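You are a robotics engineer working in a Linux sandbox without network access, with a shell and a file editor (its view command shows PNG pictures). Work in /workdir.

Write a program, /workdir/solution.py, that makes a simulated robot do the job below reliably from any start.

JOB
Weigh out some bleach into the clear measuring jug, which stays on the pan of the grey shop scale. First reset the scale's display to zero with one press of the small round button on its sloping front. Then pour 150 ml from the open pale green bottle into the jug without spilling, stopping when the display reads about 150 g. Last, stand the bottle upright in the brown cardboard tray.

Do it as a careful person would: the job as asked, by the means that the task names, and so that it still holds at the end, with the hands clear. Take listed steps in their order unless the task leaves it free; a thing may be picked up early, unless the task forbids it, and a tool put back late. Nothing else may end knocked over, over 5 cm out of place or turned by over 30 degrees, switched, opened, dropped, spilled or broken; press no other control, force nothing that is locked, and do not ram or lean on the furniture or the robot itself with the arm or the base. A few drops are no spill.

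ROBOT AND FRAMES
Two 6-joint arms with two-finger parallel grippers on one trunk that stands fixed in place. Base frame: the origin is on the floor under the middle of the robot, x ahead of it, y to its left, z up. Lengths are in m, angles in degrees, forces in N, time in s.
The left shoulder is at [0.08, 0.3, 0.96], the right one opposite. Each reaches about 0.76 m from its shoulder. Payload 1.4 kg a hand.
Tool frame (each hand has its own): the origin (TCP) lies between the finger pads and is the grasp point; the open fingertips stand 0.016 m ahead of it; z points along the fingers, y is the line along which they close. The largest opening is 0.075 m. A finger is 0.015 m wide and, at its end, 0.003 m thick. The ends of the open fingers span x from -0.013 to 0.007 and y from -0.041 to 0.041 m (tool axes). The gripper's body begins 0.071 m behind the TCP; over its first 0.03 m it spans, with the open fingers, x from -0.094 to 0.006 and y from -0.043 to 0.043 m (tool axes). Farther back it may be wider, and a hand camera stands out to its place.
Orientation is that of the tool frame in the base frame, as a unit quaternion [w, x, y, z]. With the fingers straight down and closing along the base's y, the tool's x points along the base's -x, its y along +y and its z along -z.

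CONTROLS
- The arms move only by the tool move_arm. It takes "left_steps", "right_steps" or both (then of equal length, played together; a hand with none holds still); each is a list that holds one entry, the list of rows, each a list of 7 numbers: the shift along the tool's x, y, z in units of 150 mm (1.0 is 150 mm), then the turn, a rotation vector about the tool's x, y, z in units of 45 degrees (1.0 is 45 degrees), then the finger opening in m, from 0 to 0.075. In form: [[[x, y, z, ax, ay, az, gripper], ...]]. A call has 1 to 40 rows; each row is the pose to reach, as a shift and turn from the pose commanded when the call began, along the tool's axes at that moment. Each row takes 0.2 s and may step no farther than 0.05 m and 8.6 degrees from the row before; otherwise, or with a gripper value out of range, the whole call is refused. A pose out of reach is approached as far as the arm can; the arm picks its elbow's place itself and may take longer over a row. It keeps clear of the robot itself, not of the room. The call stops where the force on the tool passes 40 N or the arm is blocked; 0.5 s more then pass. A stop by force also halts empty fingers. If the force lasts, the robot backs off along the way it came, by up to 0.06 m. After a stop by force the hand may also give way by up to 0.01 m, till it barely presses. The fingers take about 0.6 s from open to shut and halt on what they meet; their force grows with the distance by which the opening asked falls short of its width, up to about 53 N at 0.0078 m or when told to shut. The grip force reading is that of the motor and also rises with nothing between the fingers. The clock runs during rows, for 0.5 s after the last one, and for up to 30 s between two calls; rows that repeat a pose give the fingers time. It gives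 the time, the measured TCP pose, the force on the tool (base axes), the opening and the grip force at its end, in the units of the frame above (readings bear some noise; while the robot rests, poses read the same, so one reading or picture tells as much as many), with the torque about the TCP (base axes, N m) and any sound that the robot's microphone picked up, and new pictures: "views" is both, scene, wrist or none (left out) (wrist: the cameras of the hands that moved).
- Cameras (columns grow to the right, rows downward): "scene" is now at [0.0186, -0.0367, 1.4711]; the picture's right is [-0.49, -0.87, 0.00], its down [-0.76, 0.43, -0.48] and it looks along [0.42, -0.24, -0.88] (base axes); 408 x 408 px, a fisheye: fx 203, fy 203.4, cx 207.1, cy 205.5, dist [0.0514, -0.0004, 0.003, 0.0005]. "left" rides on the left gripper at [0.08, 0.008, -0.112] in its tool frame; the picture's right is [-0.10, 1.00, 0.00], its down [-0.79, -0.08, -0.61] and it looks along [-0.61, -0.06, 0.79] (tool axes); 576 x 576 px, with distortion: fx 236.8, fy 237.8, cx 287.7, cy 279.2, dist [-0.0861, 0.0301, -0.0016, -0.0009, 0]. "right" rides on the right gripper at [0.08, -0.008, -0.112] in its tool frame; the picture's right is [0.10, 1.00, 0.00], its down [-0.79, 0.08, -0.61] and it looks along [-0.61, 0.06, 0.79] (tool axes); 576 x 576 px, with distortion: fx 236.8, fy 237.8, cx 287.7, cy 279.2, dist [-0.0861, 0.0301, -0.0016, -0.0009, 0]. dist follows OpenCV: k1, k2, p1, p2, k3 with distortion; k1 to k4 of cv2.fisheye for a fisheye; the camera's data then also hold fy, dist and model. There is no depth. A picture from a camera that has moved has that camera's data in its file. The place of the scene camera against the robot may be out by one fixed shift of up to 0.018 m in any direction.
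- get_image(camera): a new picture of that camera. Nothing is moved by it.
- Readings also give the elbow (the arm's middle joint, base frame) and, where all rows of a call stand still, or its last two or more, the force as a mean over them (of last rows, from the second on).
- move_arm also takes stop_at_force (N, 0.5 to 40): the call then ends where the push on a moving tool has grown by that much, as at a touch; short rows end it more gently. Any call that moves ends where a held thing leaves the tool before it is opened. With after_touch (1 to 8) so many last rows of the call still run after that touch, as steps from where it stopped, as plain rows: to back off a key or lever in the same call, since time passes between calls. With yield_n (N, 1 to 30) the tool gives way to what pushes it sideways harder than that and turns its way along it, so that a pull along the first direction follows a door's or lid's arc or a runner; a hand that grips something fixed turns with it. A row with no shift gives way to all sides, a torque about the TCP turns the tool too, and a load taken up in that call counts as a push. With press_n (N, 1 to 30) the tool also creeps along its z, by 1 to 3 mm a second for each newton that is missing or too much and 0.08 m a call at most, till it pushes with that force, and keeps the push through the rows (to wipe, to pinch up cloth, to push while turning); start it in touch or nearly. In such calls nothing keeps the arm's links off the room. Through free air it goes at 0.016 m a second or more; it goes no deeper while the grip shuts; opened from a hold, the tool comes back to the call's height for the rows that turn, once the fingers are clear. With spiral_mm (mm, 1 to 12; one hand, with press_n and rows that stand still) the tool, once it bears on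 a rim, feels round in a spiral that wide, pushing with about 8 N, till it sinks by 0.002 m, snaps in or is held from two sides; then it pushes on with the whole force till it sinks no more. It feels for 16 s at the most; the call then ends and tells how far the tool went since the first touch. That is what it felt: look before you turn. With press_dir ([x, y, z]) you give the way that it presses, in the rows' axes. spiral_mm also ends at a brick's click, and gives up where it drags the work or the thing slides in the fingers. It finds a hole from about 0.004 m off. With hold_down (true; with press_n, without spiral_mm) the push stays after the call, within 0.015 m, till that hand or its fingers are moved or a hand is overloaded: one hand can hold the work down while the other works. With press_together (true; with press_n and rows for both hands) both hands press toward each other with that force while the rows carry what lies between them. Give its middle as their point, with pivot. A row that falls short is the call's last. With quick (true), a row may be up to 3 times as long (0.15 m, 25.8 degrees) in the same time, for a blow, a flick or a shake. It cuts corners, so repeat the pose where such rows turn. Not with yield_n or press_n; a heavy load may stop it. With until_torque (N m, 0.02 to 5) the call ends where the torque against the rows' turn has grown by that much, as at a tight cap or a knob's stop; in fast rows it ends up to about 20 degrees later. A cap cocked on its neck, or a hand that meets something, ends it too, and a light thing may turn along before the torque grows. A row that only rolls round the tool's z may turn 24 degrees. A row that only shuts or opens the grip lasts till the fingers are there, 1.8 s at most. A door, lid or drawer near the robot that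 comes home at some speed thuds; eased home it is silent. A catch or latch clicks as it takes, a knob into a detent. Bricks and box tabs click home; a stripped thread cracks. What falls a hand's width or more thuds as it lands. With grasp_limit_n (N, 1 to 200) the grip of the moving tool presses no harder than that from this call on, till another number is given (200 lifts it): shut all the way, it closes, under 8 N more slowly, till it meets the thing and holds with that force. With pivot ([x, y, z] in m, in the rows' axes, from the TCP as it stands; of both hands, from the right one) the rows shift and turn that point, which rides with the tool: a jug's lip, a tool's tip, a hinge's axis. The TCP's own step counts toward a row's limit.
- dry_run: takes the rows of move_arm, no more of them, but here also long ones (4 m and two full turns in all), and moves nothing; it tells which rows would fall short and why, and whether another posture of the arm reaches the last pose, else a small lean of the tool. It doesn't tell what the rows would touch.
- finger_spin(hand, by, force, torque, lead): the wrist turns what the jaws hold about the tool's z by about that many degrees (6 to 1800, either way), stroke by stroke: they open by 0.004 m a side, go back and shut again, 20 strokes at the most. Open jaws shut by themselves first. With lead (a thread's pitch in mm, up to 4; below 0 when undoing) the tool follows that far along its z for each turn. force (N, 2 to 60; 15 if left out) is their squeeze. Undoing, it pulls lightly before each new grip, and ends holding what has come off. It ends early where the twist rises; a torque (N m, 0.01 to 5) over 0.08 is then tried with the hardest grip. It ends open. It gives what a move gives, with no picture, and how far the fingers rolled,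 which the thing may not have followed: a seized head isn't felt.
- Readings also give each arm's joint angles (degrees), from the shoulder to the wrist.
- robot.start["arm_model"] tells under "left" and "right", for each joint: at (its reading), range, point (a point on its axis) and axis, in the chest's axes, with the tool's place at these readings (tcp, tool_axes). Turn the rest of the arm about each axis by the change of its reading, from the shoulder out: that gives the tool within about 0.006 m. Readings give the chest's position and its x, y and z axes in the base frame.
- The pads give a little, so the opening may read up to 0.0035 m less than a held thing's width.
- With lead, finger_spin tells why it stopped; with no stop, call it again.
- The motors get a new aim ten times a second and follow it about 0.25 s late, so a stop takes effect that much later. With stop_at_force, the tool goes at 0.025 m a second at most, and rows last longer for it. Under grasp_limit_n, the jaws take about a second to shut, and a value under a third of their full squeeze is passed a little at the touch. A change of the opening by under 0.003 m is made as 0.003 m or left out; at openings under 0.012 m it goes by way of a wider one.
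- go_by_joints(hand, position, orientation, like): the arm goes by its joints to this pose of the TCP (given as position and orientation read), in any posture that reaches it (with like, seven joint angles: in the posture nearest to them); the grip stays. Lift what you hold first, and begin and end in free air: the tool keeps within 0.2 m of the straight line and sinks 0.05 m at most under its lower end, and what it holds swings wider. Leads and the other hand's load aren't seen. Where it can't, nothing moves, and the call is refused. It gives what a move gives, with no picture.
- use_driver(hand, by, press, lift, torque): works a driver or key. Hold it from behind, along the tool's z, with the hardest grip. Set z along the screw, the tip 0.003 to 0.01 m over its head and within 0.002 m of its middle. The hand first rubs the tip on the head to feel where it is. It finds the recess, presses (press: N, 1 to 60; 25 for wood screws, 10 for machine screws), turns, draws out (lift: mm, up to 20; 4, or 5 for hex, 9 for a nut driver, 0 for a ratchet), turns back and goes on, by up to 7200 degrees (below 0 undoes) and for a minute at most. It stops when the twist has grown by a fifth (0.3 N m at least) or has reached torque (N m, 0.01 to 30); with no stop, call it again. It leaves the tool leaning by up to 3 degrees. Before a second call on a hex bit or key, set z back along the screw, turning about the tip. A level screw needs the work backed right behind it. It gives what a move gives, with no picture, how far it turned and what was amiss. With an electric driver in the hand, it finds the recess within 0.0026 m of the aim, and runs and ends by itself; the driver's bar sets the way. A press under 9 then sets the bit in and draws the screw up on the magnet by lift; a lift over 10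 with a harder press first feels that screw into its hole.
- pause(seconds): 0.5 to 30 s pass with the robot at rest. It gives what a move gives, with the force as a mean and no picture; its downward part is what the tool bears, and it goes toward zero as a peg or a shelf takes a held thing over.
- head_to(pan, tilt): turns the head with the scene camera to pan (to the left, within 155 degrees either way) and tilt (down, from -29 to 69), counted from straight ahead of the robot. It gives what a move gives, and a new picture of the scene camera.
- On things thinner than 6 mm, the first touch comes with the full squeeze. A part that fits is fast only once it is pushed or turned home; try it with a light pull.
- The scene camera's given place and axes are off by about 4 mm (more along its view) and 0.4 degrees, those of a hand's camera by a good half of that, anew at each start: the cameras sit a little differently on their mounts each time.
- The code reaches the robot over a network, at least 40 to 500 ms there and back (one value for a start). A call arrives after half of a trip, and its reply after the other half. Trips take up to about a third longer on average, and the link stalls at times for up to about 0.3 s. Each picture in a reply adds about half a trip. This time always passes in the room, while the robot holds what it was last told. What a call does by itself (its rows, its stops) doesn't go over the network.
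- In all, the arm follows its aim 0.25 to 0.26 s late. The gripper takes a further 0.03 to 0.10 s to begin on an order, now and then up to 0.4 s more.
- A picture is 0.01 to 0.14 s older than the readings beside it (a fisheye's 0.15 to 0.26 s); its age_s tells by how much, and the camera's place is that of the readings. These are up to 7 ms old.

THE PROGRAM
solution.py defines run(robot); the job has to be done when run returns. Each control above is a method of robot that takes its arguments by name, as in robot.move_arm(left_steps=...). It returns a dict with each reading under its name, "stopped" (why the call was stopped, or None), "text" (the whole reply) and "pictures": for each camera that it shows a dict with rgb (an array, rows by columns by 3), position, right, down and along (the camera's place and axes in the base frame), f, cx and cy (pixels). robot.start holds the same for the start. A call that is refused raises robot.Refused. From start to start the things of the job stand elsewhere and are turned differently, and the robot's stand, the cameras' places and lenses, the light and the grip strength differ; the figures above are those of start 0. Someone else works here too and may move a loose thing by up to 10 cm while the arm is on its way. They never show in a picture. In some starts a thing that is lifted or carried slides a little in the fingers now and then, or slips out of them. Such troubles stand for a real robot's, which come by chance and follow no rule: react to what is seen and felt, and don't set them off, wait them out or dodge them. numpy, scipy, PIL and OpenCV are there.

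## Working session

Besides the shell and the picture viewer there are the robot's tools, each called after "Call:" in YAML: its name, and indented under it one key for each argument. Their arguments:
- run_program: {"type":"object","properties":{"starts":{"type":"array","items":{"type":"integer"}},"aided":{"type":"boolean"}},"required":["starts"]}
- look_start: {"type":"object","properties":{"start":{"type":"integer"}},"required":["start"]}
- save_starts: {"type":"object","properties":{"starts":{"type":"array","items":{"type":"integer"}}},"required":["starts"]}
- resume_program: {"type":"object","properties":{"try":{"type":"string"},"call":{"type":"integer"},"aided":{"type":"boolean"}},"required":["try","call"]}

Start 0 reads:
time: 0.0
left_position: [0.393, 0.3001, 0.8921]
left_orientation: [-0.007, 0.004, 1.0, 0.003]
left_wrist_force: [-1.5, -0.1, -0.8]
left_moment: [0.01, -0.02, -0.04]
left_width: 0.0749
left_grasp_force: 0.0
left_joint angles: [0.2, 26.2, 0.0, 92.4, 62.1, 90.3, -0.2]
left_elbow: [0.197, 0.3, 1.197]
right_position: [0.3964, -0.3016, 0.8843]
right_orientation: [-0.002, -0.003, 1.0, -0.004]
right_wrist_force: [-0.9, -0.6, -0.4]
right_moment: [0.0, -0.01, 0.0]
right_width: 0.0749
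right_grasp_force: 0.1
right_joint angles: [-0.1, 26.8, 0.0, 93.4, 60.0, 90.4, -0.3]
right_elbow: [0.199, -0.3, 1.196]
chest position: [0.0001, 0.0, 0.96]
chest axes: [[1.0, 0.0, 0.0], [0.0, 1.0, 0.0], [0.0, 0.0, 1.0]]
head pan, tilt: [-29.6, 61.4]
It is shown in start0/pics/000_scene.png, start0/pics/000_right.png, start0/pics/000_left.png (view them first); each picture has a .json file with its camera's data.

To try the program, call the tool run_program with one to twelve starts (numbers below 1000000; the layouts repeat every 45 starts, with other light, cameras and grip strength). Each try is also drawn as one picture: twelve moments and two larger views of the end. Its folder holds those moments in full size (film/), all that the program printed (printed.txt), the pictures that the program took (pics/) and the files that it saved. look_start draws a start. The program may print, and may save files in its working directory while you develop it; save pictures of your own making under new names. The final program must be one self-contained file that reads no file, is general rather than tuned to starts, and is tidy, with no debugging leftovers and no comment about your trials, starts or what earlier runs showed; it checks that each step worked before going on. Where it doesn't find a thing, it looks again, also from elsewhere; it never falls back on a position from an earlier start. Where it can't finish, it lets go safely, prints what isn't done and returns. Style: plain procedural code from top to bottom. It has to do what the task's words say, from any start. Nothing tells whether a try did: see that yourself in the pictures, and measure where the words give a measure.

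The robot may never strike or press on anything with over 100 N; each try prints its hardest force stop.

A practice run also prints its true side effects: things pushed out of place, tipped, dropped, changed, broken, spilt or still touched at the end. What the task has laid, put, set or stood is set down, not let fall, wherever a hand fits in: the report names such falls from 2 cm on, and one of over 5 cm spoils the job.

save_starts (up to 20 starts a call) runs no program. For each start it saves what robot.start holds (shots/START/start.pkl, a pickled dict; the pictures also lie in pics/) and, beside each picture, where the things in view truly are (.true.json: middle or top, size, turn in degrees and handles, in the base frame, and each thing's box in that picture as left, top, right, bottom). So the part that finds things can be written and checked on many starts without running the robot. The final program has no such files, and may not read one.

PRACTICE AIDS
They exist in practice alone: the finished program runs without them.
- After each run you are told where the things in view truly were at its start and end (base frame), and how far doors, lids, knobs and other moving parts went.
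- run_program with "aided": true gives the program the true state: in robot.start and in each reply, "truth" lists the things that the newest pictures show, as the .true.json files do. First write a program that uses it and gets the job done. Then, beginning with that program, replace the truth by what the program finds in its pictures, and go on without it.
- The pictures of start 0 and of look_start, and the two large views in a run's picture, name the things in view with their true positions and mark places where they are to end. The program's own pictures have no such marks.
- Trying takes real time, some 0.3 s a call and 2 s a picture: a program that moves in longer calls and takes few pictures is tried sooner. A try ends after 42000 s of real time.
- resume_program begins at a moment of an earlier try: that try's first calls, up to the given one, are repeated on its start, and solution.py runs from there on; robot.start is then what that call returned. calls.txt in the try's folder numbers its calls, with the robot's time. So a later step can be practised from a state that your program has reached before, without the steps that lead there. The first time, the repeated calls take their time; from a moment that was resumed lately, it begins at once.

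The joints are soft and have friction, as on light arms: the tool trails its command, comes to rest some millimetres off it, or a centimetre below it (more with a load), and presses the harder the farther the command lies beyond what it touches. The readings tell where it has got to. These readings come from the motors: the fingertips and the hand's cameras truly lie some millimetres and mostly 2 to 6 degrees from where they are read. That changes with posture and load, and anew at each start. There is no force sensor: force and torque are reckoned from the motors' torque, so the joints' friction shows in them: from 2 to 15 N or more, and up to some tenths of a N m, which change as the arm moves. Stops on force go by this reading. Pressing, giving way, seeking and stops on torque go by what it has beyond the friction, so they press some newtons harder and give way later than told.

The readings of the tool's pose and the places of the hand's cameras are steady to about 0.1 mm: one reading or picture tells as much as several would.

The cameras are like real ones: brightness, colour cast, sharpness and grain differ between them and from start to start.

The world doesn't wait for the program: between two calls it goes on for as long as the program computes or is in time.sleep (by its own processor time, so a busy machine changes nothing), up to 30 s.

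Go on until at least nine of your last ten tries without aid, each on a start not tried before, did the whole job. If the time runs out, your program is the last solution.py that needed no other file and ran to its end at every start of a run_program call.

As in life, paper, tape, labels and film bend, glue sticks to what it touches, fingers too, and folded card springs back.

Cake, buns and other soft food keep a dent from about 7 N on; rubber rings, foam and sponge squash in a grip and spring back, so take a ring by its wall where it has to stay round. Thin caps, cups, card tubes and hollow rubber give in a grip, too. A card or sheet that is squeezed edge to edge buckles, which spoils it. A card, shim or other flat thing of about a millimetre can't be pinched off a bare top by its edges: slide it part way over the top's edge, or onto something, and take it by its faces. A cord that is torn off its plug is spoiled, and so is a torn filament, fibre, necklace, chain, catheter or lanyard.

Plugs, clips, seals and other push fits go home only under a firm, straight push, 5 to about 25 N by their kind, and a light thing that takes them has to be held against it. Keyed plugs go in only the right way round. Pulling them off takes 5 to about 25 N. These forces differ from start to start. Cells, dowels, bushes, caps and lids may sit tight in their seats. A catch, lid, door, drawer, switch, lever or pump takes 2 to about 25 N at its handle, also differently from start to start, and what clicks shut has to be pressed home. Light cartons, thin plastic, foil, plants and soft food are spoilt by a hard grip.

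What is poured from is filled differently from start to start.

```bash
cd /workdir; ls -laR . | head -50; for f in start0/pics/*.json; do echo $f; cat $f; echo; done; nproc; free -g; python3 -c "import cv2, scipy, numpy; print(cv2.__version__, scipy.__version__, numpy.__version__)"
```

```text
.:
total 16
drwxr-xr-x  4 agent agent 4096 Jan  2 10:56 .
drwxr-xr-x 22 root  root  4096 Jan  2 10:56 ..
drwxr-xr-x  2 agent agent 4096 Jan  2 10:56 pics
drwxr-xr-x  3 agent agent 4096 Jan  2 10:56 start0

./pics:
total 8
drwxr-xr-x 2 agent agent 4096 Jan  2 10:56 .
drwxr-xr-x 4 agent agent 4096 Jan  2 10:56 ..

./start0:
total 12
drwxr-xr-x 3 agent agent 4096 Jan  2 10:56 .
drwxr-xr-x 4 agent agent 4096 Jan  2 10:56 ..
drwxr-xr-x 2 agent agent 4096 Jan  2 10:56 pics

./start0/pics:
total 1028
drwxr-xr-x 2 agent agent   4096 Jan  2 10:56 .
drwxr-xr-x 3 agent agent   4096 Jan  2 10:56 ..
-rw-r--r-- 1 agent agent    277 Jan  1  1970 000_left.json
-rw-r--r-- 1 agent agent 395168 Jan  1  1970 000_left.png
-rw-r--r-- 1 agent agent    278 Jan  1  1970 000_right.json
-rw-r--r-- 1 agent agent 426081 Jan  1  1970 000_right.png
-rw-r--r-- 1 agent agent    275 Jan  1  1970 000_scene.json
-rw-r--r-- 1 agent agent 203664 Jan  1  1970 000_scene.png
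start0/pics/000_left.json
{"position": [0.3157, 0.3082, 1.0056], "right": [0.1054, 0.9944, 0.0047], "down": [0.7945, -0.087, 0.601], "along": [0.5981, -0.0596, -0.7993], "f": 236.8, "cx": 287.7, "cy": 279.2, "fy": 237.8, "dist": [-0.0861, 0.0301, -0.0016, -0.0009, 0], "model": "radial", "age_s": 0.032}
start0/pics/000_right.json
{"position": [0.317, -0.3086, 0.9967], "right": [-0.1018, 0.9948, -0.0065], "down": [0.7882, 0.0846, 0.6096], "along": [0.607, 0.0569, -0.7926], "f": 236.8, "cx": 287.7, "cy": 279.2, "fy": 237.8, "dist": [-0.0861, 0.0301, -0.0016, -0.0009, 0], "model": "radial", "age_s": 0.042}
start0/pics/000_scene.json
{"position": [0.0186, -0.0367, 1.4711], "right": [-0.4947, -0.8691, 0.0], "down": [-0.7627, 0.4342, -0.4793], "along": [0.4165, -0.2371, -0.8777], "f": 203.0, "cx": 207.1, "cy": 205.5, "fy": 203.4, "dist": [0.0514, -0.0004, 0.003, 0.0005], "model": "fisheye", "age_s": 0.212}
2
               total        used        free      shared  buff/cache   available
Mem:               3           0           3           0           0           3
Swap:              0           0           0
4.12.0 1.16.1 2.3.5
```

View /workdir/start0/pics/000_scene.png

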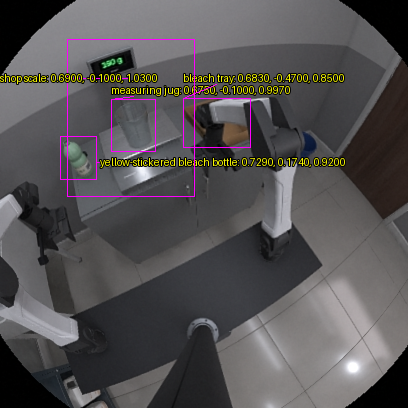

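View /workdir/start0/pics/000_right.png

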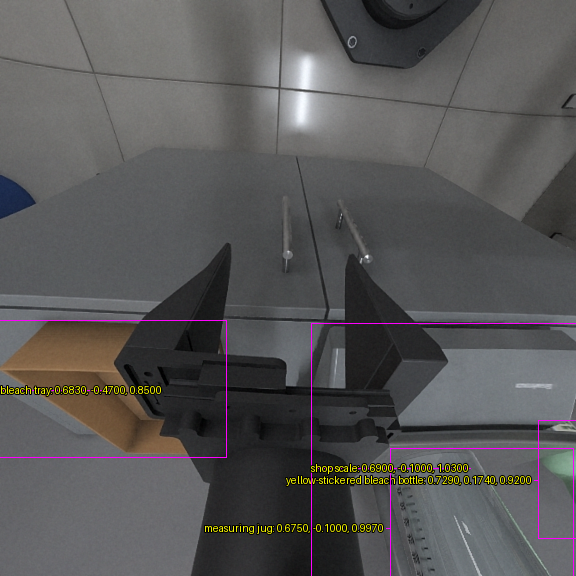

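View /workdir/start0/pics/000_left.png

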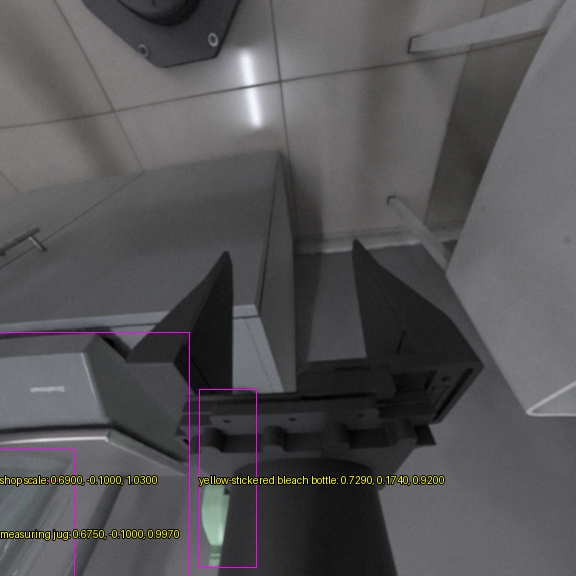

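Call:
save_starts:
  starts: [0,1,2,3,4,5,6,7,8,9,10,11,12,13,14,15,16,17,18,19]

```text
shots/0: start.pkl, pics/000_scene.true.json, pics/000_right.true.json, pics/000_left.true.json
shots/1: start.pkl, pics/000_scene.true.json, pics/000_right.true.json, pics/000_left.true.json
shots/2: start.pkl, pics/000_scene.true.json, pics/000_right.true.json, pics/000_left.true.json
shots/3: start.pkl, pics/000_scene.true.json, pics/000_right.true.json, pics/000_left.true.json
shots/4: start.pkl, pics/000_scene.true.json, pics/000_right.true.json, pics/000_left.true.json
shots/5: start.pkl, pics/000_scene.true.json, pics/000_right.true.json, pics/000_left.true.json
shots/6: start.pkl, pics/000_scene.true.json, pics/000_right.true.json, pics/000_left.true.json
shots/7: start.pkl, pics/000_scene.true.json, pics/000_right.true.json, pics/000_left.true.json
shots/8: start.pkl, pics/000_scene.true.json, pics/000_right.true.json, pics/000_left.true.json
shots/9: start.pkl, pics/000_scene.true.json, pics/000_right.true.json, pics/000_left.true.json
shots/10: start.pkl, pics/000_scene.true.json, pics/000_right.true.json, pics/000_left.true.json
shots/11: start.pkl, pics/000_scene.true.json, pics/000_right.true.json, pics/000_left.true.json
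shots/12: start.pkl, pics/000_scene.true.json, pics/000_right.true.json, pics/000_left.true.json
shots/13: start.pkl, pics/000_scene.true.json, pics/000_right.true.json, pics/000_left.true.json
shots/14: start.pkl, pics/000_scene.true.json, pics/000_right.true.json, pics/000_left.true.json
shots/15: start.pkl, pics/000_scene.true.json, pics/000_right.true.json, pics/000_left.true.json
shots/16: start.pkl, pics/000_scene.true.json, pics/000_right.true.json, pics/000_left.true.json
shots/17: start.pkl, pics/000_scene.true.json, pics/000_right.true.json, pics/000_left.true.json
shots/18: start.pkl, pics/000_scene.true.json, pics/000_right.true.json, pics/000_left.true.json
shots/19: start.pkl, pics/000_scene.true.json, pics/000_right.true.json, pics/000_left.true.json
```

Call:
look_start:
  start: 1

```text
time: 0.0
left_position: [0.307, 0.3001, 0.8845]
left_orientation: [0.004, 0.004, 1.0, 0.004]
left_wrist_force: [0.4, 0.3, 0.0]
left_moment: [0.01, 0.04, 0.02]
left_width: 0.0749
left_grasp_force: 0.1
left_joint angles: [0.3, 7.9, 0.0, 118.3, 53.4, 90.4, -0.2]
left_elbow: [0.116, 0.3001, 1.2219]
right_position: [0.3935, -0.2972, 0.884]
right_orientation: [-0.008, -0.006, 1.0, 0.004]
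right_wrist_force: [-1.0, 1.3, 0.4]
right_moment: [0.02, 0.02, 0.02]
right_width: 0.0749
right_grasp_force: 0.1
right_joint angles: [0.3, 26.9, 0.0, 93.4, 60.6, 89.6, -0.3]
right_elbow: [0.199, -0.299, 1.1951]
chest position: [0.0002, -0.0, 0.96]
chest axes: [[1.0, 0.0, 0.0], [0.0, 1.0, 0.0], [0.0, 0.0, 1.0]]
head pan, tilt: [14.7, 63.7]
pictures: runs/002_start1/pics/000_scene.png, runs/002_start1/pics/000_right.png, runs/002_start1/pics/000_left.png
```

```bash
cd /workdir; ls shots/0 shots/0/pics; cat shots/0/pics/000_scene.true.json; echo; python3 -c "
import pickle, pprint
d=pickle.load(open('shots/0/start.pkl','rb'))
for k,v in d.items():
    if k=='pictures':
        for c,p in v.items():
            print(c,{a:(b if a!='rgb' else b.shape) for a,b in p.items()})
    else: pprint.pprint((k,v), width=200)
"
```

```text
shots/0:
pics
start.pkl

shots/0/pics:
000_left.json
000_left.png
000_left.true.json
000_right.json
000_right.png
000_right.true.json
000_scene.json
000_scene.png
000_scene.true.json
{"time_s": 0.0, "things": [{"name": "yellow-stickered bleach bottle", "centre": [0.729, 0.174, 0.92], "size": [0.07, 0.07, 0.201], "yaw": 111.0, "tilt": 0, "foot_top_z": [0.82, 1.021], "box": [60, 136, 96, 179]}, {"name": "measuring jug", "centre": [0.675, -0.1, 0.997], "size": [0.173, 0.12, 0.145], "yaw": 0.0, "tilt": 0, "foot_top_z": [0.925, 1.07], "handles": [[0.755, -0.1, 1.005]], "box": [112, 99, 155, 151]}, {"name": "bleach tray", "centre": [0.683, -0.47, 0.85], "size": [0.3, 0.2, 0.06], "yaw": -179.0, "tilt": 0, "foot_top_z": [0.82, 0.88], "box": [183, 98, 250, 147]}, {"name": "shop scale", "centre": [0.69, -0.1, 1.03], "size": [0.32, 0.36, 0.42], "yaw": -90.0, "tilt": 0, "foot_top_z": [0.82, 1.24], "box": [67, 39, 194, 196]}]}
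('stopped', None)
('text',
 'time: 0.0\n'
 'left_position: [0.393, 0.3001, 0.8921]\n'
 'left_orientation: [-0.007, 0.004, 1.0, 0.003]\n'
 'left_wrist_force: [-1.5, -0.1, -0.8]\n'
 'left_moment: [0.01, -0.02, -0.04]\n'
 'left_width: 0.0749\n'
 'left_grasp_force: 0.0\n'
 'left_joint angles: [0.2, 26.2, 0.0, 92.4, 62.1, 90.3, -0.2]\n'
 'left_elbow: [0.197, 0.3, 1.197]\n'
 'right_position: [0.3964, -0.3016, 0.8843]\n'
 'right_orientation: [-0.002, -0.003, 1.0, -0.004]\n'
 'right_wrist_force: [-0.9, -0.6, -0.4]\n'
 'right_moment: [0.0, -0.01, 0.0]\n'
 'right_width: 0.0749\n'
 'right_grasp_force: 0.1\n'
 'right_joint angles: [-0.1, 26.8, 0.0, 93.4, 60.0, 90.4, -0.3]\n'
 'right_elbow: [0.199, -0.3, 1.196]\n'
 'chest position: [0.0001, 0.0, 0.96]\n'
 'chest axes: [[1.0, 0.0, 0.0], [0.0, 1.0, 0.0], [0.0, 0.0, 1.0]]\n'
 'head pan, tilt: [-29.6, 61.4]')
('time', 0.0)
('left_position', [0.393, 0.3001, 0.8921])
('left_orientation', [-0.007, 0.004, 1.0, 0.003])
('left_wrist_force', [-1.5, -0.1, -0.8])
('left_moment', [0.01, -0.02, -0.04])
('left_width', 0.0749)
('left_grasp_force', 0.0)
('left_joint angles', [0.2, 26.2, 0.0, 92.4, 62.1, 90.3, -0.2])
('left_elbow', [0.197, 0.3, 1.197])
('right_position', [0.3964, -0.3016, 0.8843])
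('right_orientation', [-0.002, -0.003, 1.0, -0.004])
('right_wrist_force', [-0.9, -0.6, -0.4])
('right_moment', [0.0, -0.01, 0.0])
('right_width', 0.0749)
('right_grasp_force', 0.1)
('right_joint angles', [-0.1, 26.8, 0.0, 93.4, 60.0, 90.4, -0.3])
('right_elbow', [0.199, -0.3, 1.196])
('chest position', [0.0001, 0.0, 0.96])
('chest axes', [[1.0, 0.0, 0.0], [0.0, 1.0, 0.0], [0.0, 0.0, 1.0]])
('head pan, tilt', [-29.6, 61.4])
scene {'position': array([ 0.0186, -0.0367,  1.4711]), 'right': array([-0.4947, -0.8691,  0.    ]), 'down': array([-0.7627,  0.4342, -0.4793]), 'along': array([ 0.4165, -0.2371, -0.8777]), 'f': 203.0, 'cx': 207.1, 'cy': 205.5, 'fy': 203.4, 'dist': array([ 0.0514, -0.0004,  0.003 ,  0.0005]), 'model': 'fisheye', 'age_s': 0.212, 'rgb': (408, 408, 3)}
right {'position': array([ 0.317 , -0.3086,  0.9967]), 'right': array([-0.1018,  0.9948, -0.0065]), 'down': array([0.7882, 0.0846, 0.6096]), 'along': array([ 0.607 ,  0.0569, -0.7926]), 'f': 236.8, 'cx': 287.7, 'cy': 279.2, 'fy': 237.8, 'dist': array([-0.0861,  0.0301, -0.0016, -0.0009,  0.    ]), 'model': 'radial', 'age_s': 0.042, 'rgb': (576, 576, 3)}
left {'position': array([0.3157, 0.3082, 1.0056]), 'right': array([0.1054, 0.9944, 0.0047]), 'down': array([ 0.7945, -0.087 ,  0.601 ]), 'along': array([ 0.5981, -0.0596, -0.7993]), 'f': 236.8, 'cx': 287.7, 'cy': 279.2, 'fy': 237.8, 'dist': array([-0.0861,  0.0301, -0.0016, -0.0009,  0.    ]), 'model': 'radial', 'age_s': 0.032, 'rgb': (576, 576, 3)}
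('arm_model',
 {'left': {'at': [0.17, 26.24, 0.0, 92.4, 62.14, 90.35, -0.24],
           'axis': [[0.0, 0.0, -1.0], [0.003, 1.0, 0.0], [0.0, 0.0, 0.0], [0.003, 1.0, 0.0], [0.003, 1.0, 0.0], [0.9999, -0.003, -0.0136], [0.0136, -0.0061, 0.9999]],
           'point': [[0.06, 0.3, -0.0409], [0.08, 0.2999, 0.0], [0.08, 0.2999, 0.0], [0.1967, 0.2996, 0.2368], [0.4405, 0.2988, 0.172], [0.479, 0.2987, 0.0975], [0.439, 0.2991, 0.0627]],
           'range': [[-148.0, 173.0], [-88.0, 118.0], [0.0, 0.0], [2.0, 175.0], [-88.0, 88.0], [2.0, 178.0], [-118.0, 118.0]],
           'slides': [False, False, False, False, False, False, False],
           'tcp': [0.3932, 0.3002, -0.0677],
           'tool_axes': [[-0.9999, 0.0072, 0.0136], [0.0073, 1.0, 0.006], [-0.0136, 0.0061, -0.9999]]},
  'right': {'at': [-0.06, 26.78, 0.0, 93.38, 60.0, 90.38, -0.34],
            'axis': [[0.0, 0.0, 1.0], [0.0011, 1.0, 0.0], [0.0, 0.0, 0.0], [0.0011, 1.0, 0.0], [0.0011, 1.0, 0.0], [-1.0, 0.0011, 0.0028], [-0.0028, -0.0066, -1.0]],
            'point': [[0.06, -0.3, -0.0409], [0.08, -0.3, 0.0], [0.08, -0.3, 0.0], [0.199, -0.3001, 0.2357], [0.4409, -0.3004, 0.1644], [0.4802, -0.3004, 0.0903], [0.4406, -0.3006, 0.0551]],
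            'range': [[-148.0, 173.0], [-88.0, 118.0], [0.0, 0.0], [2.0, 175.0], [-88.0, 88.0], [2.0, 178.0], [-118.0, 118.0]],
            'slides': [False, False, False, False, False, False, False],
            'tcp': [0.3963, -0.3017, -0.0757],
            'tool_axes': [[-1.0, -0.0049, 0.0029], [-0.0049, 1.0, -0.0065], [-0.0028, -0.0066, -1.0]]}})
```

Call:
save_starts:
  starts: [20,21,22,23,24,25,26,27,28,29,30,31,32,33,34,35,36,37,38,39]

```text
shots/20: start.pkl, pics/000_scene.true.json, pics/000_right.true.json, pics/000_left.true.json
shots/21: start.pkl, pics/000_scene.true.json, pics/000_right.true.json, pics/000_left.true.json
shots/22: start.pkl, pics/000_scene.true.json, pics/000_right.true.json, pics/000_left.true.json
shots/23: start.pkl, pics/000_scene.true.json, pics/000_right.true.json, pics/000_left.true.json
shots/24: start.pkl, pics/000_scene.true.json, pics/000_right.true.json, pics/000_left.true.json
shots/25: start.pkl, pics/000_scene.true.json, pics/000_right.true.json, pics/000_left.true.json
shots/26: start.pkl, pics/000_scene.true.json, pics/000_right.true.json, pics/000_left.true.json
shots/27: start.pkl, pics/000_scene.true.json, pics/000_right.true.json, pics/000_left.true.json
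shots/28: start.pkl, pics/000_scene.true.json, pics/000_right.true.json, pics/000_left.true.json
shots/29: start.pkl, pics/000_scene.true.json, pics/000_right.true.json, pics/000_left.true.json
shots/30: start.pkl, pics/000_scene.true.json, pics/000_right.true.json, pics/000_left.true.json
shots/31: start.pkl, pics/000_scene.true.json, pics/000_right.true.json, pics/000_left.true.json
shots/32: start.pkl, pics/000_scene.true.json, pics/000_right.true.json, pics/000_left.true.json
shots/33: start.pkl, pics/000_scene.true.json, pics/000_right.true.json, pics/000_left.true.json
shots/34: start.pkl, pics/000_scene.true.json, pics/000_right.true.json, pics/000_left.true.json
shots/35: start.pkl, pics/000_scene.true.json, pics/000_right.true.json, pics/000_left.true.json
shots/36: start.pkl, pics/000_scene.true.json, pics/000_right.true.json, pics/000_left.true.json
shots/37: start.pkl, pics/000_scene.true.json, pics/000_right.true.json, pics/000_left.true.json
shots/38: start.pkl, pics/000_scene.true.json, pics/000_right.true.json, pics/000_left.true.json
shots/39: start.pkl, pics/000_scene.true.json, pics/000_right.true.json, pics/000_left.true.json
```

Call:
save_starts:
  starts: [40,41,42,43,44,45,46,47,90,91]

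```text
shots/40: start.pkl, pics/000_scene.true.json, pics/000_right.true.json, pics/000_left.true.json
shots/41: start.pkl, pics/000_scene.true.json, pics/000_right.true.json, pics/000_left.true.json
shots/42: start.pkl, pics/000_scene.true.json, pics/000_right.true.json, pics/000_left.true.json
shots/43: start.pkl, pics/000_scene.true.json, pics/000_right.true.json, pics/000_left.true.json
shots/44: start.pkl, pics/000_scene.true.json, pics/000_right.true.json, pics/000_left.true.json
shots/45: start.pkl, pics/000_scene.true.json, pics/000_right.true.json, pics/000_left.true.json
shots/46: start.pkl, pics/000_scene.true.json, pics/000_right.true.json, pics/000_left.true.json
shots/47: start.pkl, pics/000_scene.true.json, pics/000_right.true.json, pics/000_left.true.json
shots/90: start.pkl, pics/000_scene.true.json, pics/000_right.true.json, pics/000_left.true.json
shots/91: start.pkl, pics/000_scene.true.json, pics/000_right.true.json, pics/000_left.true.json
```

```bash
cd /workdir; python3 -c "
import json,glob,pickle
for s in list(range(48))+[90,91]:
    T={}
    for c in ['scene','left','right']:
        for t in json.load(open(f'shots/{s}/pics/000_{c}.true.json'))['things']:
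            T[t['name']]=t
    d=pickle.load(open(f'shots/{s}/start.pkl','rb'))
    print(s, d['head pan, tilt'], d['chest position'], d['left_position'], d['right_position'])
    for n,t in sorted(T.items()):
        print('    ',n[:30],t['centre'],t['size'],t['yaw'],t['foot_top_z'],t.get('handles',''))
"
```

```text
0 [-29.6, 61.4] [0.0001, 0.0, 0.96] [0.393, 0.3001, 0.8921] [0.3964, -0.3016, 0.8843]
     bleach tray [0.683, -0.47, 0.85] [0.3, 0.2, 0.06] -179.0 [0.82, 0.88] 
     measuring jug [0.675, -0.1, 0.997] [0.173, 0.12, 0.145] 0.0 [0.925, 1.07] [[0.755, -0.1, 1.005]]
     shop scale [0.69, -0.1, 1.03] [0.32, 0.36, 0.42] -90.0 [0.82, 1.24] 
     yellow-stickered bleach bottle [0.729, 0.174, 0.92] [0.07, 0.07, 0.201] 111.0 [0.82, 1.021] 
1 [14.7, 63.7] [0.0002, -0.0, 0.96] [0.307, 0.3001, 0.8845] [0.3935, -0.2972, 0.884]
     bleach tray [0.656, -0.409, 0.85] [0.3, 0.2, 0.06] -10.0 [0.82, 0.88] 
     measuring jug [0.625, -0.05, 0.997] [0.173, 0.12, 0.145] 0.0 [0.925, 1.07] [[0.705, -0.05, 1.005]]
     shop scale [0.64, -0.05, 1.03] [0.32, 0.36, 0.42] -90.0 [0.82, 1.24] Traceback (most recent call last):
  File "<string>", line 11, in <module>
    print('    ',n[:30],t['centre'],t['size'],t['yaw'],t['foot_top_z'],t.get('handles',''))
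                                    ~^^^^^^^^
KeyError: 'size'
```

```bash
cd /workdir; mkdir -p tmp; python3 -c "
import cv2, numpy as np
for k in range(4):
    ims=[]
    for s in range(12*k,12*k+12):
        im=cv2.imread(f'shots/{s}/pics/000_scene.png'); cv2.putText(im,str(s),(5,20),0,0.7,(0,255,255),2); ims.append(im)
    cv2.imwrite(f'tmp/m{k}.png',np.vstack([np.hstack(ims[i*4:i*4+4]) for i in range(3)]))
"
```

```text
(no output)
```

View /workdir/tmp/m0.png

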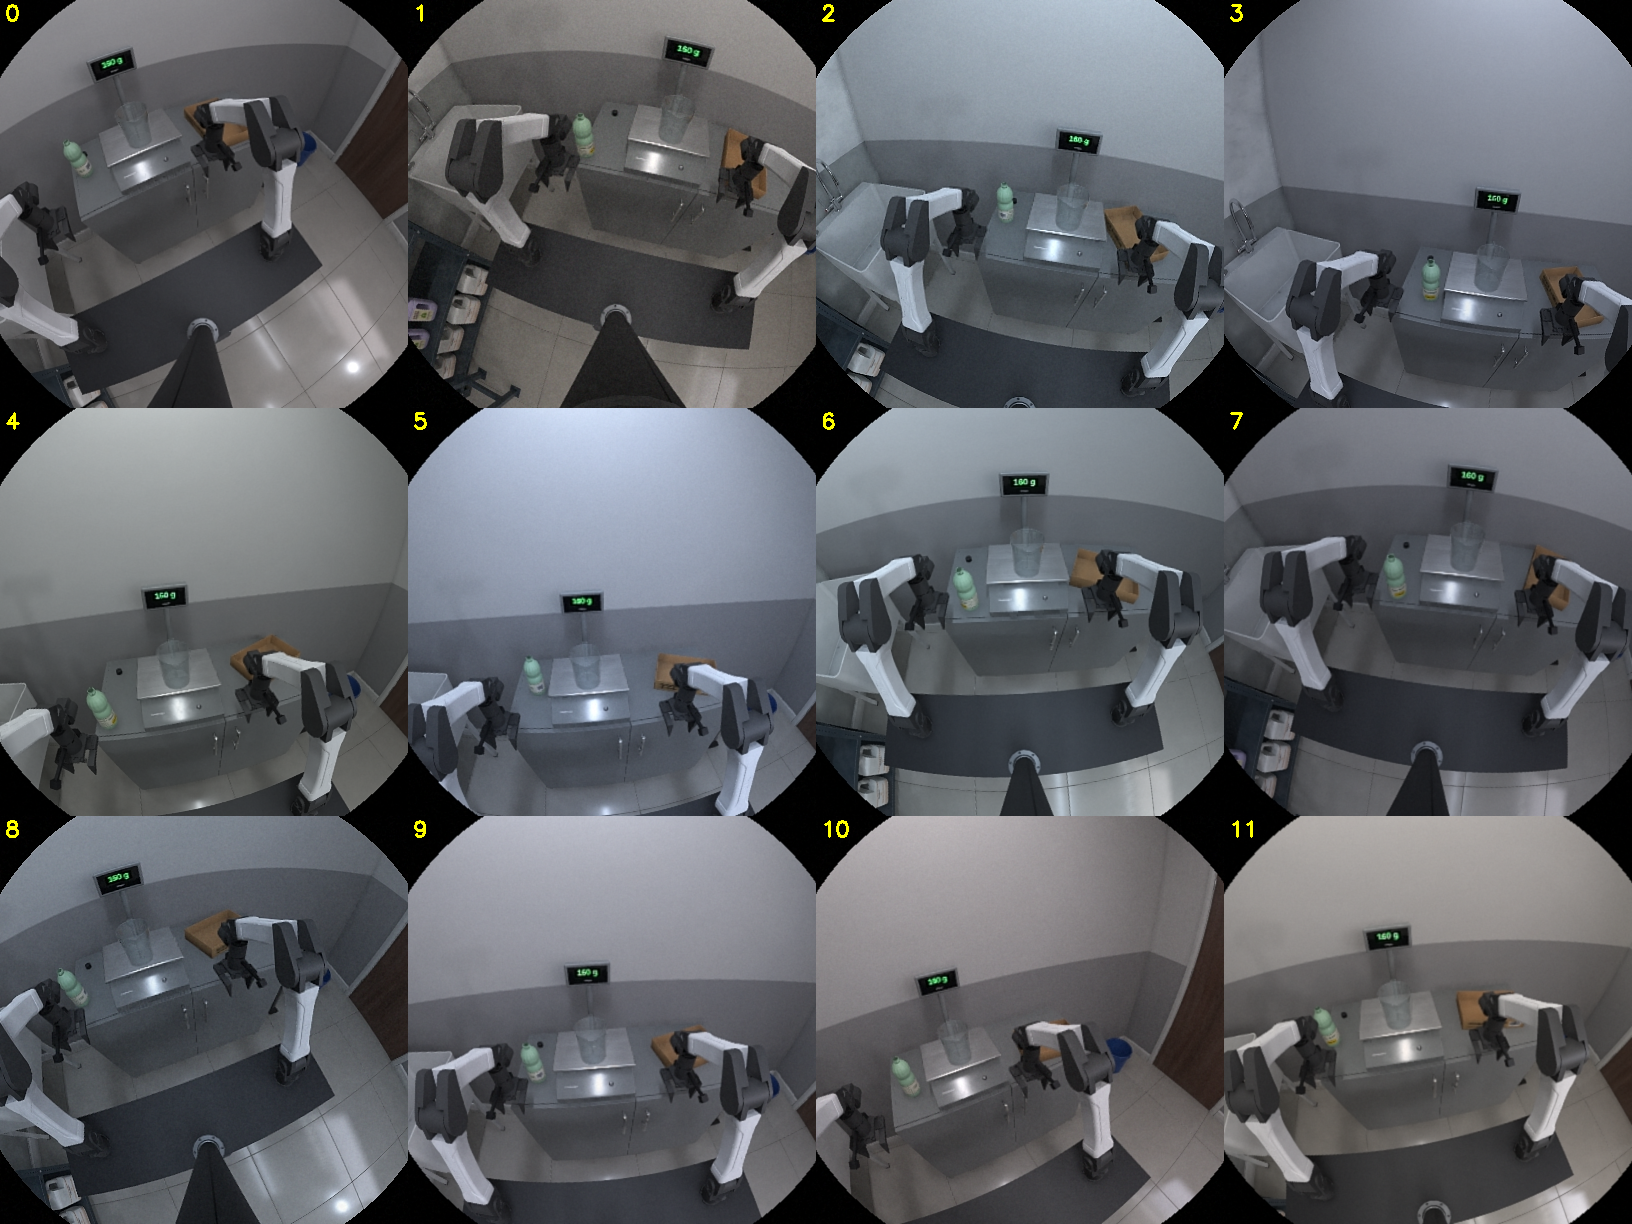

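```bash
cd /workdir; cat shots/1/pics/000_scene.true.json; echo; python3 -c "
import json,glob,pickle
for s in list(range(48))+[90,91]:
    T={}
    for c in ['scene','left','right']:
        for t in json.load(open(f'shots/{s}/pics/000_{c}.true.json'))['things']:
            T[t['name']]=t
    d=pickle.load(open(f'shots/{s}/start.pkl','rb'))
    o=f'{s:2d} z{d[\"chest position\"][2]} '
    for n,t in sorted(T.items()):
        c=t.get('centre',t.get('top'))
        o+=f' | {n.split()[-1]} {c[0]:.3f} {c[1]:.3f} {c[2]:.3f} {t.get(\"yaw\",0):.0f}'
        if 'bottle' in n.split()[-1]: o+=f' {t.get(\"size\")} {n.split()[0]}'
    print(o)
"
```

```text
{"time_s": 0.0, "things": [{"name": "shop scale tare button", "centre": [0.496, -0.11, 0.884], "handles": [[0.496, -0.11, 0.886]], "moves": "slides", "axis": [0.51, 0.0, -0.86], "now": -0.0, "shut_open": [0.0, 0.002]}, {"name": "yellow-stickered bleach bottle", "centre": [0.524, 0.272, 0.92], "size": [0.07, 0.07, 0.201], "yaw": -5.0, "tilt": 0, "foot_top_z": [0.82, 1.021], "box": [164, 112, 187, 159]}, {"name": "measuring jug", "centre": [0.625, -0.05, 0.997], "size": [0.173, 0.12, 0.145], "yaw": 0.0, "tilt": 0, "foot_top_z": [0.925, 1.07], "handles": [[0.705, -0.05, 1.005]], "box": [247, 92, 292, 145]}, {"name": "tray", "top": [0.656, -0.409, 0.824], "size": [0.292, 0.192], "yaw": -10.0}, {"name": "bleach tray", "centre": [0.656, -0.409, 0.85], "size": [0.3, 0.2, 0.06], "yaw": -10.0, "tilt": 0, "foot_top_z": [0.82, 0.88], "box": [306, 126, 359, 200]}, {"name": "shop scale", "centre": [0.64, -0.05, 1.03], "size": [0.32, 0.36, 0.42], "yaw": -90.0, "tilt": 0, "foot_top_z": [0.82, 1.24], "box": [214, 31, 326, 190]}]}
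 0 z0.96  | tray 0.683 -0.470 0.850 -179 | jug 0.675 -0.100 0.997 0 | scale 0.690 -0.100 1.030 -90 | bottle 0.729 0.174 0.920 111 [0.07, 0.07, 0.201] yellow-stickered
 1 z0.96  | tray 0.656 -0.409 0.850 -10 | jug 0.625 -0.050 0.997 0 | scale 0.640 -0.050 1.030 -90 | button 0.496 -0.110 0.884 0 | tray 0.656 -0.409 0.824 -10 | bottle 0.524 0.272 0.920 -5 [0.07, 0.07, 0.201] yellow-stickered
 2 z0.9599  | tray 0.673 -0.370 0.850 -159 | jug 0.625 -0.050 0.997 0 | scale 0.640 -0.050 1.030 -90 | button 0.496 -0.110 0.884 0 | tray 0.673 -0.370 0.824 -159 | bottle 0.679 0.227 0.920 48 [0.07, 0.07, 0.201] yellow-stickered
 3 z0.9601  | tray 0.649 -0.454 0.850 -169 | jug 0.625 -0.050 0.997 0 | scale 0.640 -0.050 1.030 -90 | button 0.496 -0.110 0.884 0 | bottle 0.582 0.165 0.920 -82 [0.07, 0.07, 0.201] yellow-stickered
 4 z0.9598  | tray 0.697 -0.492 0.850 -69 | jug 0.625 -0.050 0.997 0 | scale 0.640 -0.050 1.030 -90 | button 0.496 -0.110 0.884 0 | bottle 0.524 0.243 0.920 -11 [0.07, 0.07, 0.201] yellow-stickered
 5 z0.96  | tray 0.703 -0.468 0.850 -113 | jug 0.675 0.000 0.997 0 | scale 0.690 0.000 1.030 -90 | button 0.546 -0.060 0.884 0 | bottle 0.717 0.233 0.920 95 [0.07, 0.07, 0.201] yellow-stickered
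 6 z0.9599  | tray 0.644 -0.411 0.850 67 | jug 0.625 -0.050 0.997 0 | scale 0.640 -0.050 1.030 -90 | button 0.496 -0.110 0.884 0 | bottle 0.527 0.181 0.920 -135 [0.07, 0.07, 0.201] yellow-stickered
 7 z0.9601  | tray 0.694 -0.468 0.850 159 | jug 0.625 -0.050 0.997 0 | scale 0.640 -0.050 1.030 -90 | button 0.496 -0.110 0.884 0 | bottle 0.511 0.193 0.920 -59 [0.07, 0.07, 0.201] yellow-stickered
 8 z0.9602  | tray 0.786 -0.405 0.850 -71 | jug 0.675 0.000 0.997 0 | scale 0.690 0.000 1.030 -90 | button 0.546 -0.060 0.884 0 | bottle 0.641 0.303 0.920 148 [0.07, 0.07, 0.201] yellow-stickered
 9 z0.9599  | tray 0.673 -0.447 0.850 104 | jug 0.625 0.000 0.997 0 | door 0.457 -0.399 0.451 0 | scale 0.640 0.000 1.030 -90 | button 0.496 -0.060 0.884 0 | bottle 0.595 0.246 0.920 98 [0.07, 0.07, 0.201] yellow-stickered
10 z0.9599  | tray 0.645 -0.528 0.850 81 | jug 0.675 -0.100 0.997 0 | scale 0.690 -0.100 1.030 -90 | bottle 0.662 0.141 0.920 161 [0.07, 0.07, 0.201] yellow-stickered
11 z0.9599  | tray 0.677 -0.430 0.850 -99 | jug 0.625 0.000 0.997 0 | door 0.457 -0.399 0.451 0 | scale 0.640 0.000 1.030 -90 | button 0.496 -0.060 0.884 0 | bottle 0.646 0.305 0.920 -79 [0.07, 0.07, 0.201] yellow-stickered
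12 z0.96  | tray 0.619 -0.494 0.850 59 | jug 0.625 -0.050 0.997 0 | scale 0.640 -0.050 1.030 -90 | button 0.496 -0.110 0.884 0 | bottle 0.520 0.179 0.920 -121 [0.07, 0.07, 0.201] yellow-stickered
13 z0.96  | tray 0.695 -0.507 0.850 144 | jug 0.625 -0.050 0.997 0 | scale 0.640 -0.050 1.030 -90 | button 0.496 -0.110 0.884 0 | bottle 0.604 0.254 0.920 -168 [0.07, 0.07, 0.201] yellow-stickered
14 z0.96  | cap 0.800 0.170 0.830 0 | tray 0.601 -0.525 0.850 88 | jug 0.625 -0.100 0.997 0 | scale 0.640 -0.100 1.030 -90 | bottle 0.578 0.193 0.920 -105 [0.07, 0.07, 0.201] yellow-stickered
15 z0.96  | tray 0.656 -0.429 0.850 -63 | jug 0.625 -0.050 0.997 0 | scale 0.640 -0.050 1.030 -90 | button 0.496 -0.110 0.884 0 | bottle 0.540 0.265 0.920 -83 [0.07, 0.07, 0.201] yellow-stickered
16 z0.96  | tray 0.701 -0.459 0.850 -74 | jug 0.675 0.000 0.997 0 | scale 0.690 0.000 1.030 -90 | button 0.546 -0.060 0.884 0 | bottle 0.703 0.245 0.920 -14 [0.07, 0.07, 0.201] yellow-stickered
17 z0.9599  | tray 0.740 -0.454 0.850 131 | jug 0.675 -0.100 0.997 0 | scale 0.690 -0.100 1.030 -90 | button 0.546 -0.160 0.884 0 | bottle 0.586 0.210 0.920 79 [0.07, 0.07, 0.201] yellow-stickered
18 z0.9601  | tray 0.701 -0.391 0.850 -77 | jug 0.625 0.000 0.997 0 | door 0.457 -0.399 0.451 0 | scale 0.640 0.000 1.030 -90 | button 0.496 -0.060 0.884 0 | tray 0.701 -0.391 0.824 -77 | bottle 0.502 0.318 0.920 -169 [0.07, 0.07, 0.201] yellow-stickered
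19 z0.9601  | tray 0.615 -0.483 0.850 112 | jug 0.625 -0.050 0.997 0 | scale 0.640 -0.050 1.030 -90 | button 0.496 -0.110 0.884 0 | tray 0.615 -0.483 0.824 112 | bottle 0.713 0.208 0.920 -34 [0.07, 0.07, 0.201] yellow-stickered
20 z0.9601  | tray 0.647 -0.369 0.850 141 | jug 0.625 0.050 0.997 0 | door 0.457 -0.349 0.451 0 | scale 0.640 0.050 1.030 -90 | button 0.496 -0.010 0.884 0 | tray 0.647 -0.369 0.824 141 | bottle 0.545 0.363 0.920 -142 [0.07, 0.07, 0.201] yellow-stickered
21 z0.9601  | cap 0.800 0.170 0.830 0 | tray 0.696 -0.547 0.850 90 | jug 0.625 -0.100 0.997 0 | scale 0.640 -0.100 1.030 -90 | bottle 0.530 0.133 0.920 122 [0.07, 0.07, 0.201] yellow-stickered
22 z0.9599  | tray 0.650 -0.400 0.850 169 | jug 0.625 0.000 0.997 0 | door 0.457 -0.399 0.451 0 | scale 0.640 0.000 1.030 -90 | button 0.496 -0.060 0.884 0 | bottle 0.649 0.250 0.920 109 [0.07, 0.07, 0.201] yellow-stickered
23 z0.9599  | tray 0.669 -0.409 0.850 4 | jug 0.625 -0.050 0.997 0 | scale 0.640 -0.050 1.030 -90 | button 0.496 -0.110 0.884 0 | bottle 0.588 0.183 0.920 37 [0.07, 0.07, 0.201] yellow-stickered
24 z0.96  | cap 0.800 0.220 0.830 0 | tray 0.699 -0.466 0.850 44 | jug 0.625 -0.050 0.997 0 | scale 0.640 -0.050 1.030 -90 | button 0.496 -0.110 0.884 0 | bottle 0.588 0.244 0.920 -145 [0.07, 0.07, 0.201] yellow-stickered
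25 z0.96  | tray 0.586 -0.448 0.850 -84 | jug 0.625 -0.050 0.997 0 | scale 0.640 -0.050 1.030 -90 | button 0.496 -0.110 0.884 0 | bottle 0.582 0.235 0.920 -51 [0.07, 0.07, 0.201] yellow-stickered
26 z0.96  | tray 0.631 -0.500 0.850 -53 | jug 0.625 -0.050 0.997 0 | scale 0.640 -0.050 1.030 -90 | button 0.496 -0.110 0.884 0 | bottle 0.672 0.192 0.920 64 [0.07, 0.07, 0.201] yellow-stickered
27 z0.9601  | tray 0.641 -0.383 0.850 87 | jug 0.625 0.000 0.997 0 | door 0.457 -0.399 0.451 0 | scale 0.640 0.000 1.030 -90 | button 0.496 -0.060 0.884 0 | tray 0.641 -0.383 0.824 87 | bottle 0.620 0.268 0.920 -9 [0.07, 0.07, 0.201] yellow-stickered
28 z0.9599  | tray 0.727 -0.402 0.850 -110 | jug 0.625 -0.050 0.997 0 | scale 0.640 -0.050 1.030 -90 | button 0.496 -0.110 0.884 0 | tray 0.727 -0.402 0.824 -110 | bottle 0.509 0.205 0.920 145 [0.07, 0.07, 0.201] yellow-stickered
29 z0.9599  | tray 0.640 -0.519 0.850 -53 | jug 0.625 -0.100 0.997 0 | scale 0.640 -0.100 1.030 -90 | tray 0.640 -0.519 0.824 -53 | bottle 0.714 0.173 0.920 -143 [0.07, 0.07, 0.201] yellow-stickered
30 z0.9601  | tray 0.679 -0.420 0.850 -139 | jug 0.625 -0.050 0.997 0 | scale 0.640 -0.050 1.030 -90 | button 0.496 -0.110 0.884 0 | bottle 0.547 0.223 0.920 -53 [0.07, 0.07, 0.201] yellow-stickered
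31 z0.96  | tray 0.656 -0.438 0.850 59 | jug 0.625 -0.050 0.997 0 | scale 0.640 -0.050 1.030 -90 | button 0.496 -0.110 0.884 0 | bottle 0.516 0.241 0.920 -171 [0.07, 0.07, 0.201] yellow-stickered
32 z0.9598  | tray 0.682 -0.496 0.850 -141 | jug 0.675 -0.100 0.997 0 | scale 0.690 -0.100 1.030 -90 | bottle 0.773 0.168 0.920 105 [0.07, 0.07, 0.201] yellow-stickered
33 z0.9601  | tray 0.785 -0.354 0.850 6 | jug 0.675 0.000 0.997 0 | scale 0.690 0.000 1.030 -90 | button 0.546 -0.060 0.884 0 | tray 0.785 -0.354 0.824 6 | bottle 0.773 0.226 0.920 -80 [0.07, 0.07, 0.201] yellow-stickered
34 z0.9601  | tray 0.704 -0.373 0.850 27 | jug 0.625 0.050 0.997 0 | door 0.457 -0.349 0.451 0 | scale 0.640 0.050 1.030 -90 | button 0.496 -0.010 0.884 0 | tray 0.704 -0.373 0.824 27 | bottle 0.539 0.333 0.920 -98 [0.07, 0.07, 0.201] yellow-stickered
35 z0.96  | tray 0.633 -0.476 0.850 -158 | jug 0.625 -0.050 0.997 0 | scale 0.640 -0.050 1.030 -90 | button 0.496 -0.110 0.884 0 | bottle 0.574 0.177 0.920 161 [0.07, 0.07, 0.201] yellow-stickered
36 z0.9599  | cap 0.800 0.220 0.830 0 | tray 0.712 -0.417 0.850 -37 | jug 0.625 -0.050 0.997 0 | scale 0.640 -0.050 1.030 -90 | button 0.496 -0.110 0.884 0 | bottle 0.579 0.234 0.920 -102 [0.07, 0.07, 0.201] yellow-stickered
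37 z0.96  | tray 0.666 -0.445 0.850 177 | jug 0.625 -0.050 0.997 0 | scale 0.640 -0.050 1.030 -90 | button 0.496 -0.110 0.884 0 | bottle 0.609 0.199 0.920 -111 [0.07, 0.07, 0.201] yellow-stickered
38 z0.96  | cap 0.800 0.170 0.830 0 | tray 0.664 -0.527 0.850 -49 | jug 0.625 -0.100 0.997 0 | scale 0.640 -0.100 1.030 -90 | tray 0.664 -0.527 0.824 -49 | bottle 0.552 0.193 0.920 171 [0.07, 0.07, 0.201] yellow-stickered
39 z0.9598  | tray 0.665 -0.432 0.850 112 | jug 0.625 0.000 0.997 0 | door 0.457 -0.399 0.451 0 | scale 0.640 0.000 1.030 -90 | button 0.496 -0.060 0.884 0 | bottle 0.517 0.283 0.920 107 [0.07, 0.07, 0.201] yellow-stickered
40 z0.96  | tray 0.693 -0.463 0.850 -21 | jug 0.625 -0.050 0.997 0 | scale 0.640 -0.050 1.030 -90 | button 0.496 -0.110 0.884 0 | bottle 0.540 0.203 0.920 -138 [0.07, 0.07, 0.201] yellow-stickered
41 z0.9601  | tray 0.716 -0.406 0.850 -70 | jug 0.625 -0.050 0.997 0 | scale 0.640 -0.050 1.030 -90 | button 0.496 -0.110 0.884 0 | bottle 0.622 0.235 0.920 66 [0.07, 0.07, 0.201] yellow-stickered
42 z0.9601  | tray 0.628 -0.428 0.850 55 | jug 0.625 -0.050 0.997 0 | scale 0.640 -0.050 1.030 -90 | button 0.496 -0.110 0.884 0 | bottle 0.630 0.208 0.920 -140 [0.07, 0.07, 0.201] yellow-stickered
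43 z0.96  | cap 0.800 0.270 0.830 0 | tray 0.697 -0.343 0.850 101 | jug 0.625 0.000 0.997 0 | door 0.457 -0.399 0.451 0 | scale 0.640 0.000 1.030 -90 | button 0.496 -0.060 0.884 0 | tray 0.697 -0.343 0.824 101 | bottle 0.600 0.303 0.920 86 [0.07, 0.07, 0.201] yellow-stickered
44 z0.96  | tray 0.663 -0.462 0.850 -64 | jug 0.675 -0.050 0.997 0 | scale 0.690 -0.050 1.030 -90 | button 0.546 -0.110 0.884 0 | bottle 0.648 0.259 0.920 -49 [0.07, 0.07, 0.201] yellow-stickered
45 z0.9598  | tray 0.683 -0.470 0.850 -179 | jug 0.675 -0.100 0.997 0 | scale 0.690 -0.100 1.030 -90 | bottle 0.729 0.174 0.920 111 [0.07, 0.07, 0.201] yellow-stickered
46 z0.9602  | tray 0.656 -0.409 0.850 -10 | jug 0.625 -0.050 0.997 0 | scale 0.640 -0.050 1.030 -90 | button 0.496 -0.110 0.884 0 | bottle 0.524 0.272 0.920 -5 [0.07, 0.07, 0.201] yellow-stickered
47 z0.96  | tray 0.673 -0.370 0.850 -159 | jug 0.625 -0.050 0.997 0 | scale 0.640 -0.050 1.030 -90 | button 0.496 -0.110 0.884 0 | tray 0.673 -0.370 0.824 -159 | bottle 0.679 0.227 0.920 48 [0.07, 0.07, 0.201] yellow-stickered
90 z0.96  | tray 0.683 -0.470 0.850 -179 | jug 0.675 -0.100 0.997 0 | scale 0.690 -0.100 1.030 -90 | bottle 0.729 0.174 0.920 111 [0.07, 0.07, 0.201] yellow-stickered
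91 z0.96  | tray 0.656 -0.409 0.850 -10 | jug 0.625 -0.050 0.997 0 | scale 0.640 -0.050 1.030 -90 | button 0.496 -0.110 0.884 0 | bottle 0.524 0.272 0.920 -5 [0.07, 0.07, 0.201] yellow-stickered
```

```bash
cd /workdir
mkdir -p dev; cat > dev/kin.py <<'EOF'
import numpy as np
from scipy.spatial.transform import Rotation as Rot
def fk(model, q):
    R=np.eye(3); t=np.zeros(3); pts=[]; axes=[]
    for a,p,q0,qi in zip(model['axis'],model['point'],model['at'],q):
        a=np.array(a,float); p=np.array(p,float)
        pts.append(R@p+t); axes.append(R@a)
        n=np.linalg.norm(a)
        if n<.5: continue
        Ri=Rot.from_rotvec(a/n*np.radians(qi-q0)).as_matrix()
        t=R@(p-Ri@p)+t; R=R@Ri
    return R@np.array(model['tcp'])+t, R@np.array(model['tool_axes']).T, np.array(pts), np.array(axes)
if __name__=='__main__':
    import pickle
    np.set_printoptions(precision=4,suppress=True)
    for s in (0,1,7):
      d=pickle.load(open(f'/workdir/shots/{s}/start.pkl','rb'))
      for h in ('left','right'):
        m=d['arm_model'][h]
        p,R,pts,ax=fk(m,[0,0,0,90,0,90,0])
        print(s,h,p,R.ravel()); 
        if s==0: print(np.hstack([pts,ax]))
EOF
python3 dev/kin.py
```

```text
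0 left [0.5653 0.3    0.2799] [ 0.      0.0001  1.      0.      1.     -0.0001 -1.      0.     -0.    ]
[[ 0.06    0.3    -0.0409  0.      0.     -1.    ]
 [ 0.08    0.3     0.      0.      1.      0.    ]
 [ 0.08    0.3     0.      0.      0.      0.    ]
 [ 0.08    0.3     0.264   0.      1.     -0.    ]
 [ 0.325   0.2999  0.324   0.      1.     -0.    ]
 [ 0.399   0.2999  0.3635 -0.     -0.      1.    ]
 [ 0.4343  0.3     0.324  -1.      0.0001  0.    ]]
0 right [ 0.5652 -0.3     0.28  ] [-0.0001 -0.0001  1.     -0.0001  1.     -0.     -1.     -0.     -0.    ]
[[ 0.06   -0.3    -0.0409  0.      0.      1.    ]
 [ 0.08   -0.3     0.      0.0001  1.      0.    ]
 [ 0.08   -0.3     0.      0.      0.      0.    ]
 [ 0.08   -0.2999  0.264   0.0001  1.      0.    ]
 [ 0.325  -0.3     0.3239  0.0001  1.      0.    ]
 [ 0.399  -0.3     0.3634 -0.      0.     -1.    ]
 [ 0.4343 -0.3     0.3239  1.     -0.     -0.    ]]
1 left [0.5653 0.3    0.2801] [ 0.      0.      1.     -0.      1.     -0.0001 -1.     -0.0001 -0.    ]
1 right [ 0.5653 -0.3     0.28  ] [-0.     -0.0001  1.     -0.0001  1.      0.0002 -1.     -0.     -0.    ]
7 left [0.5654 0.3    0.2799] [-0.      0.0001  1.      0.      1.     -0.0001 -1.      0.     -0.0001]
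7 right [ 0.5653 -0.3     0.28  ] [-0.0001 -0.      1.     -0.      1.      0.     -1.     -0.     -0.0001]
```

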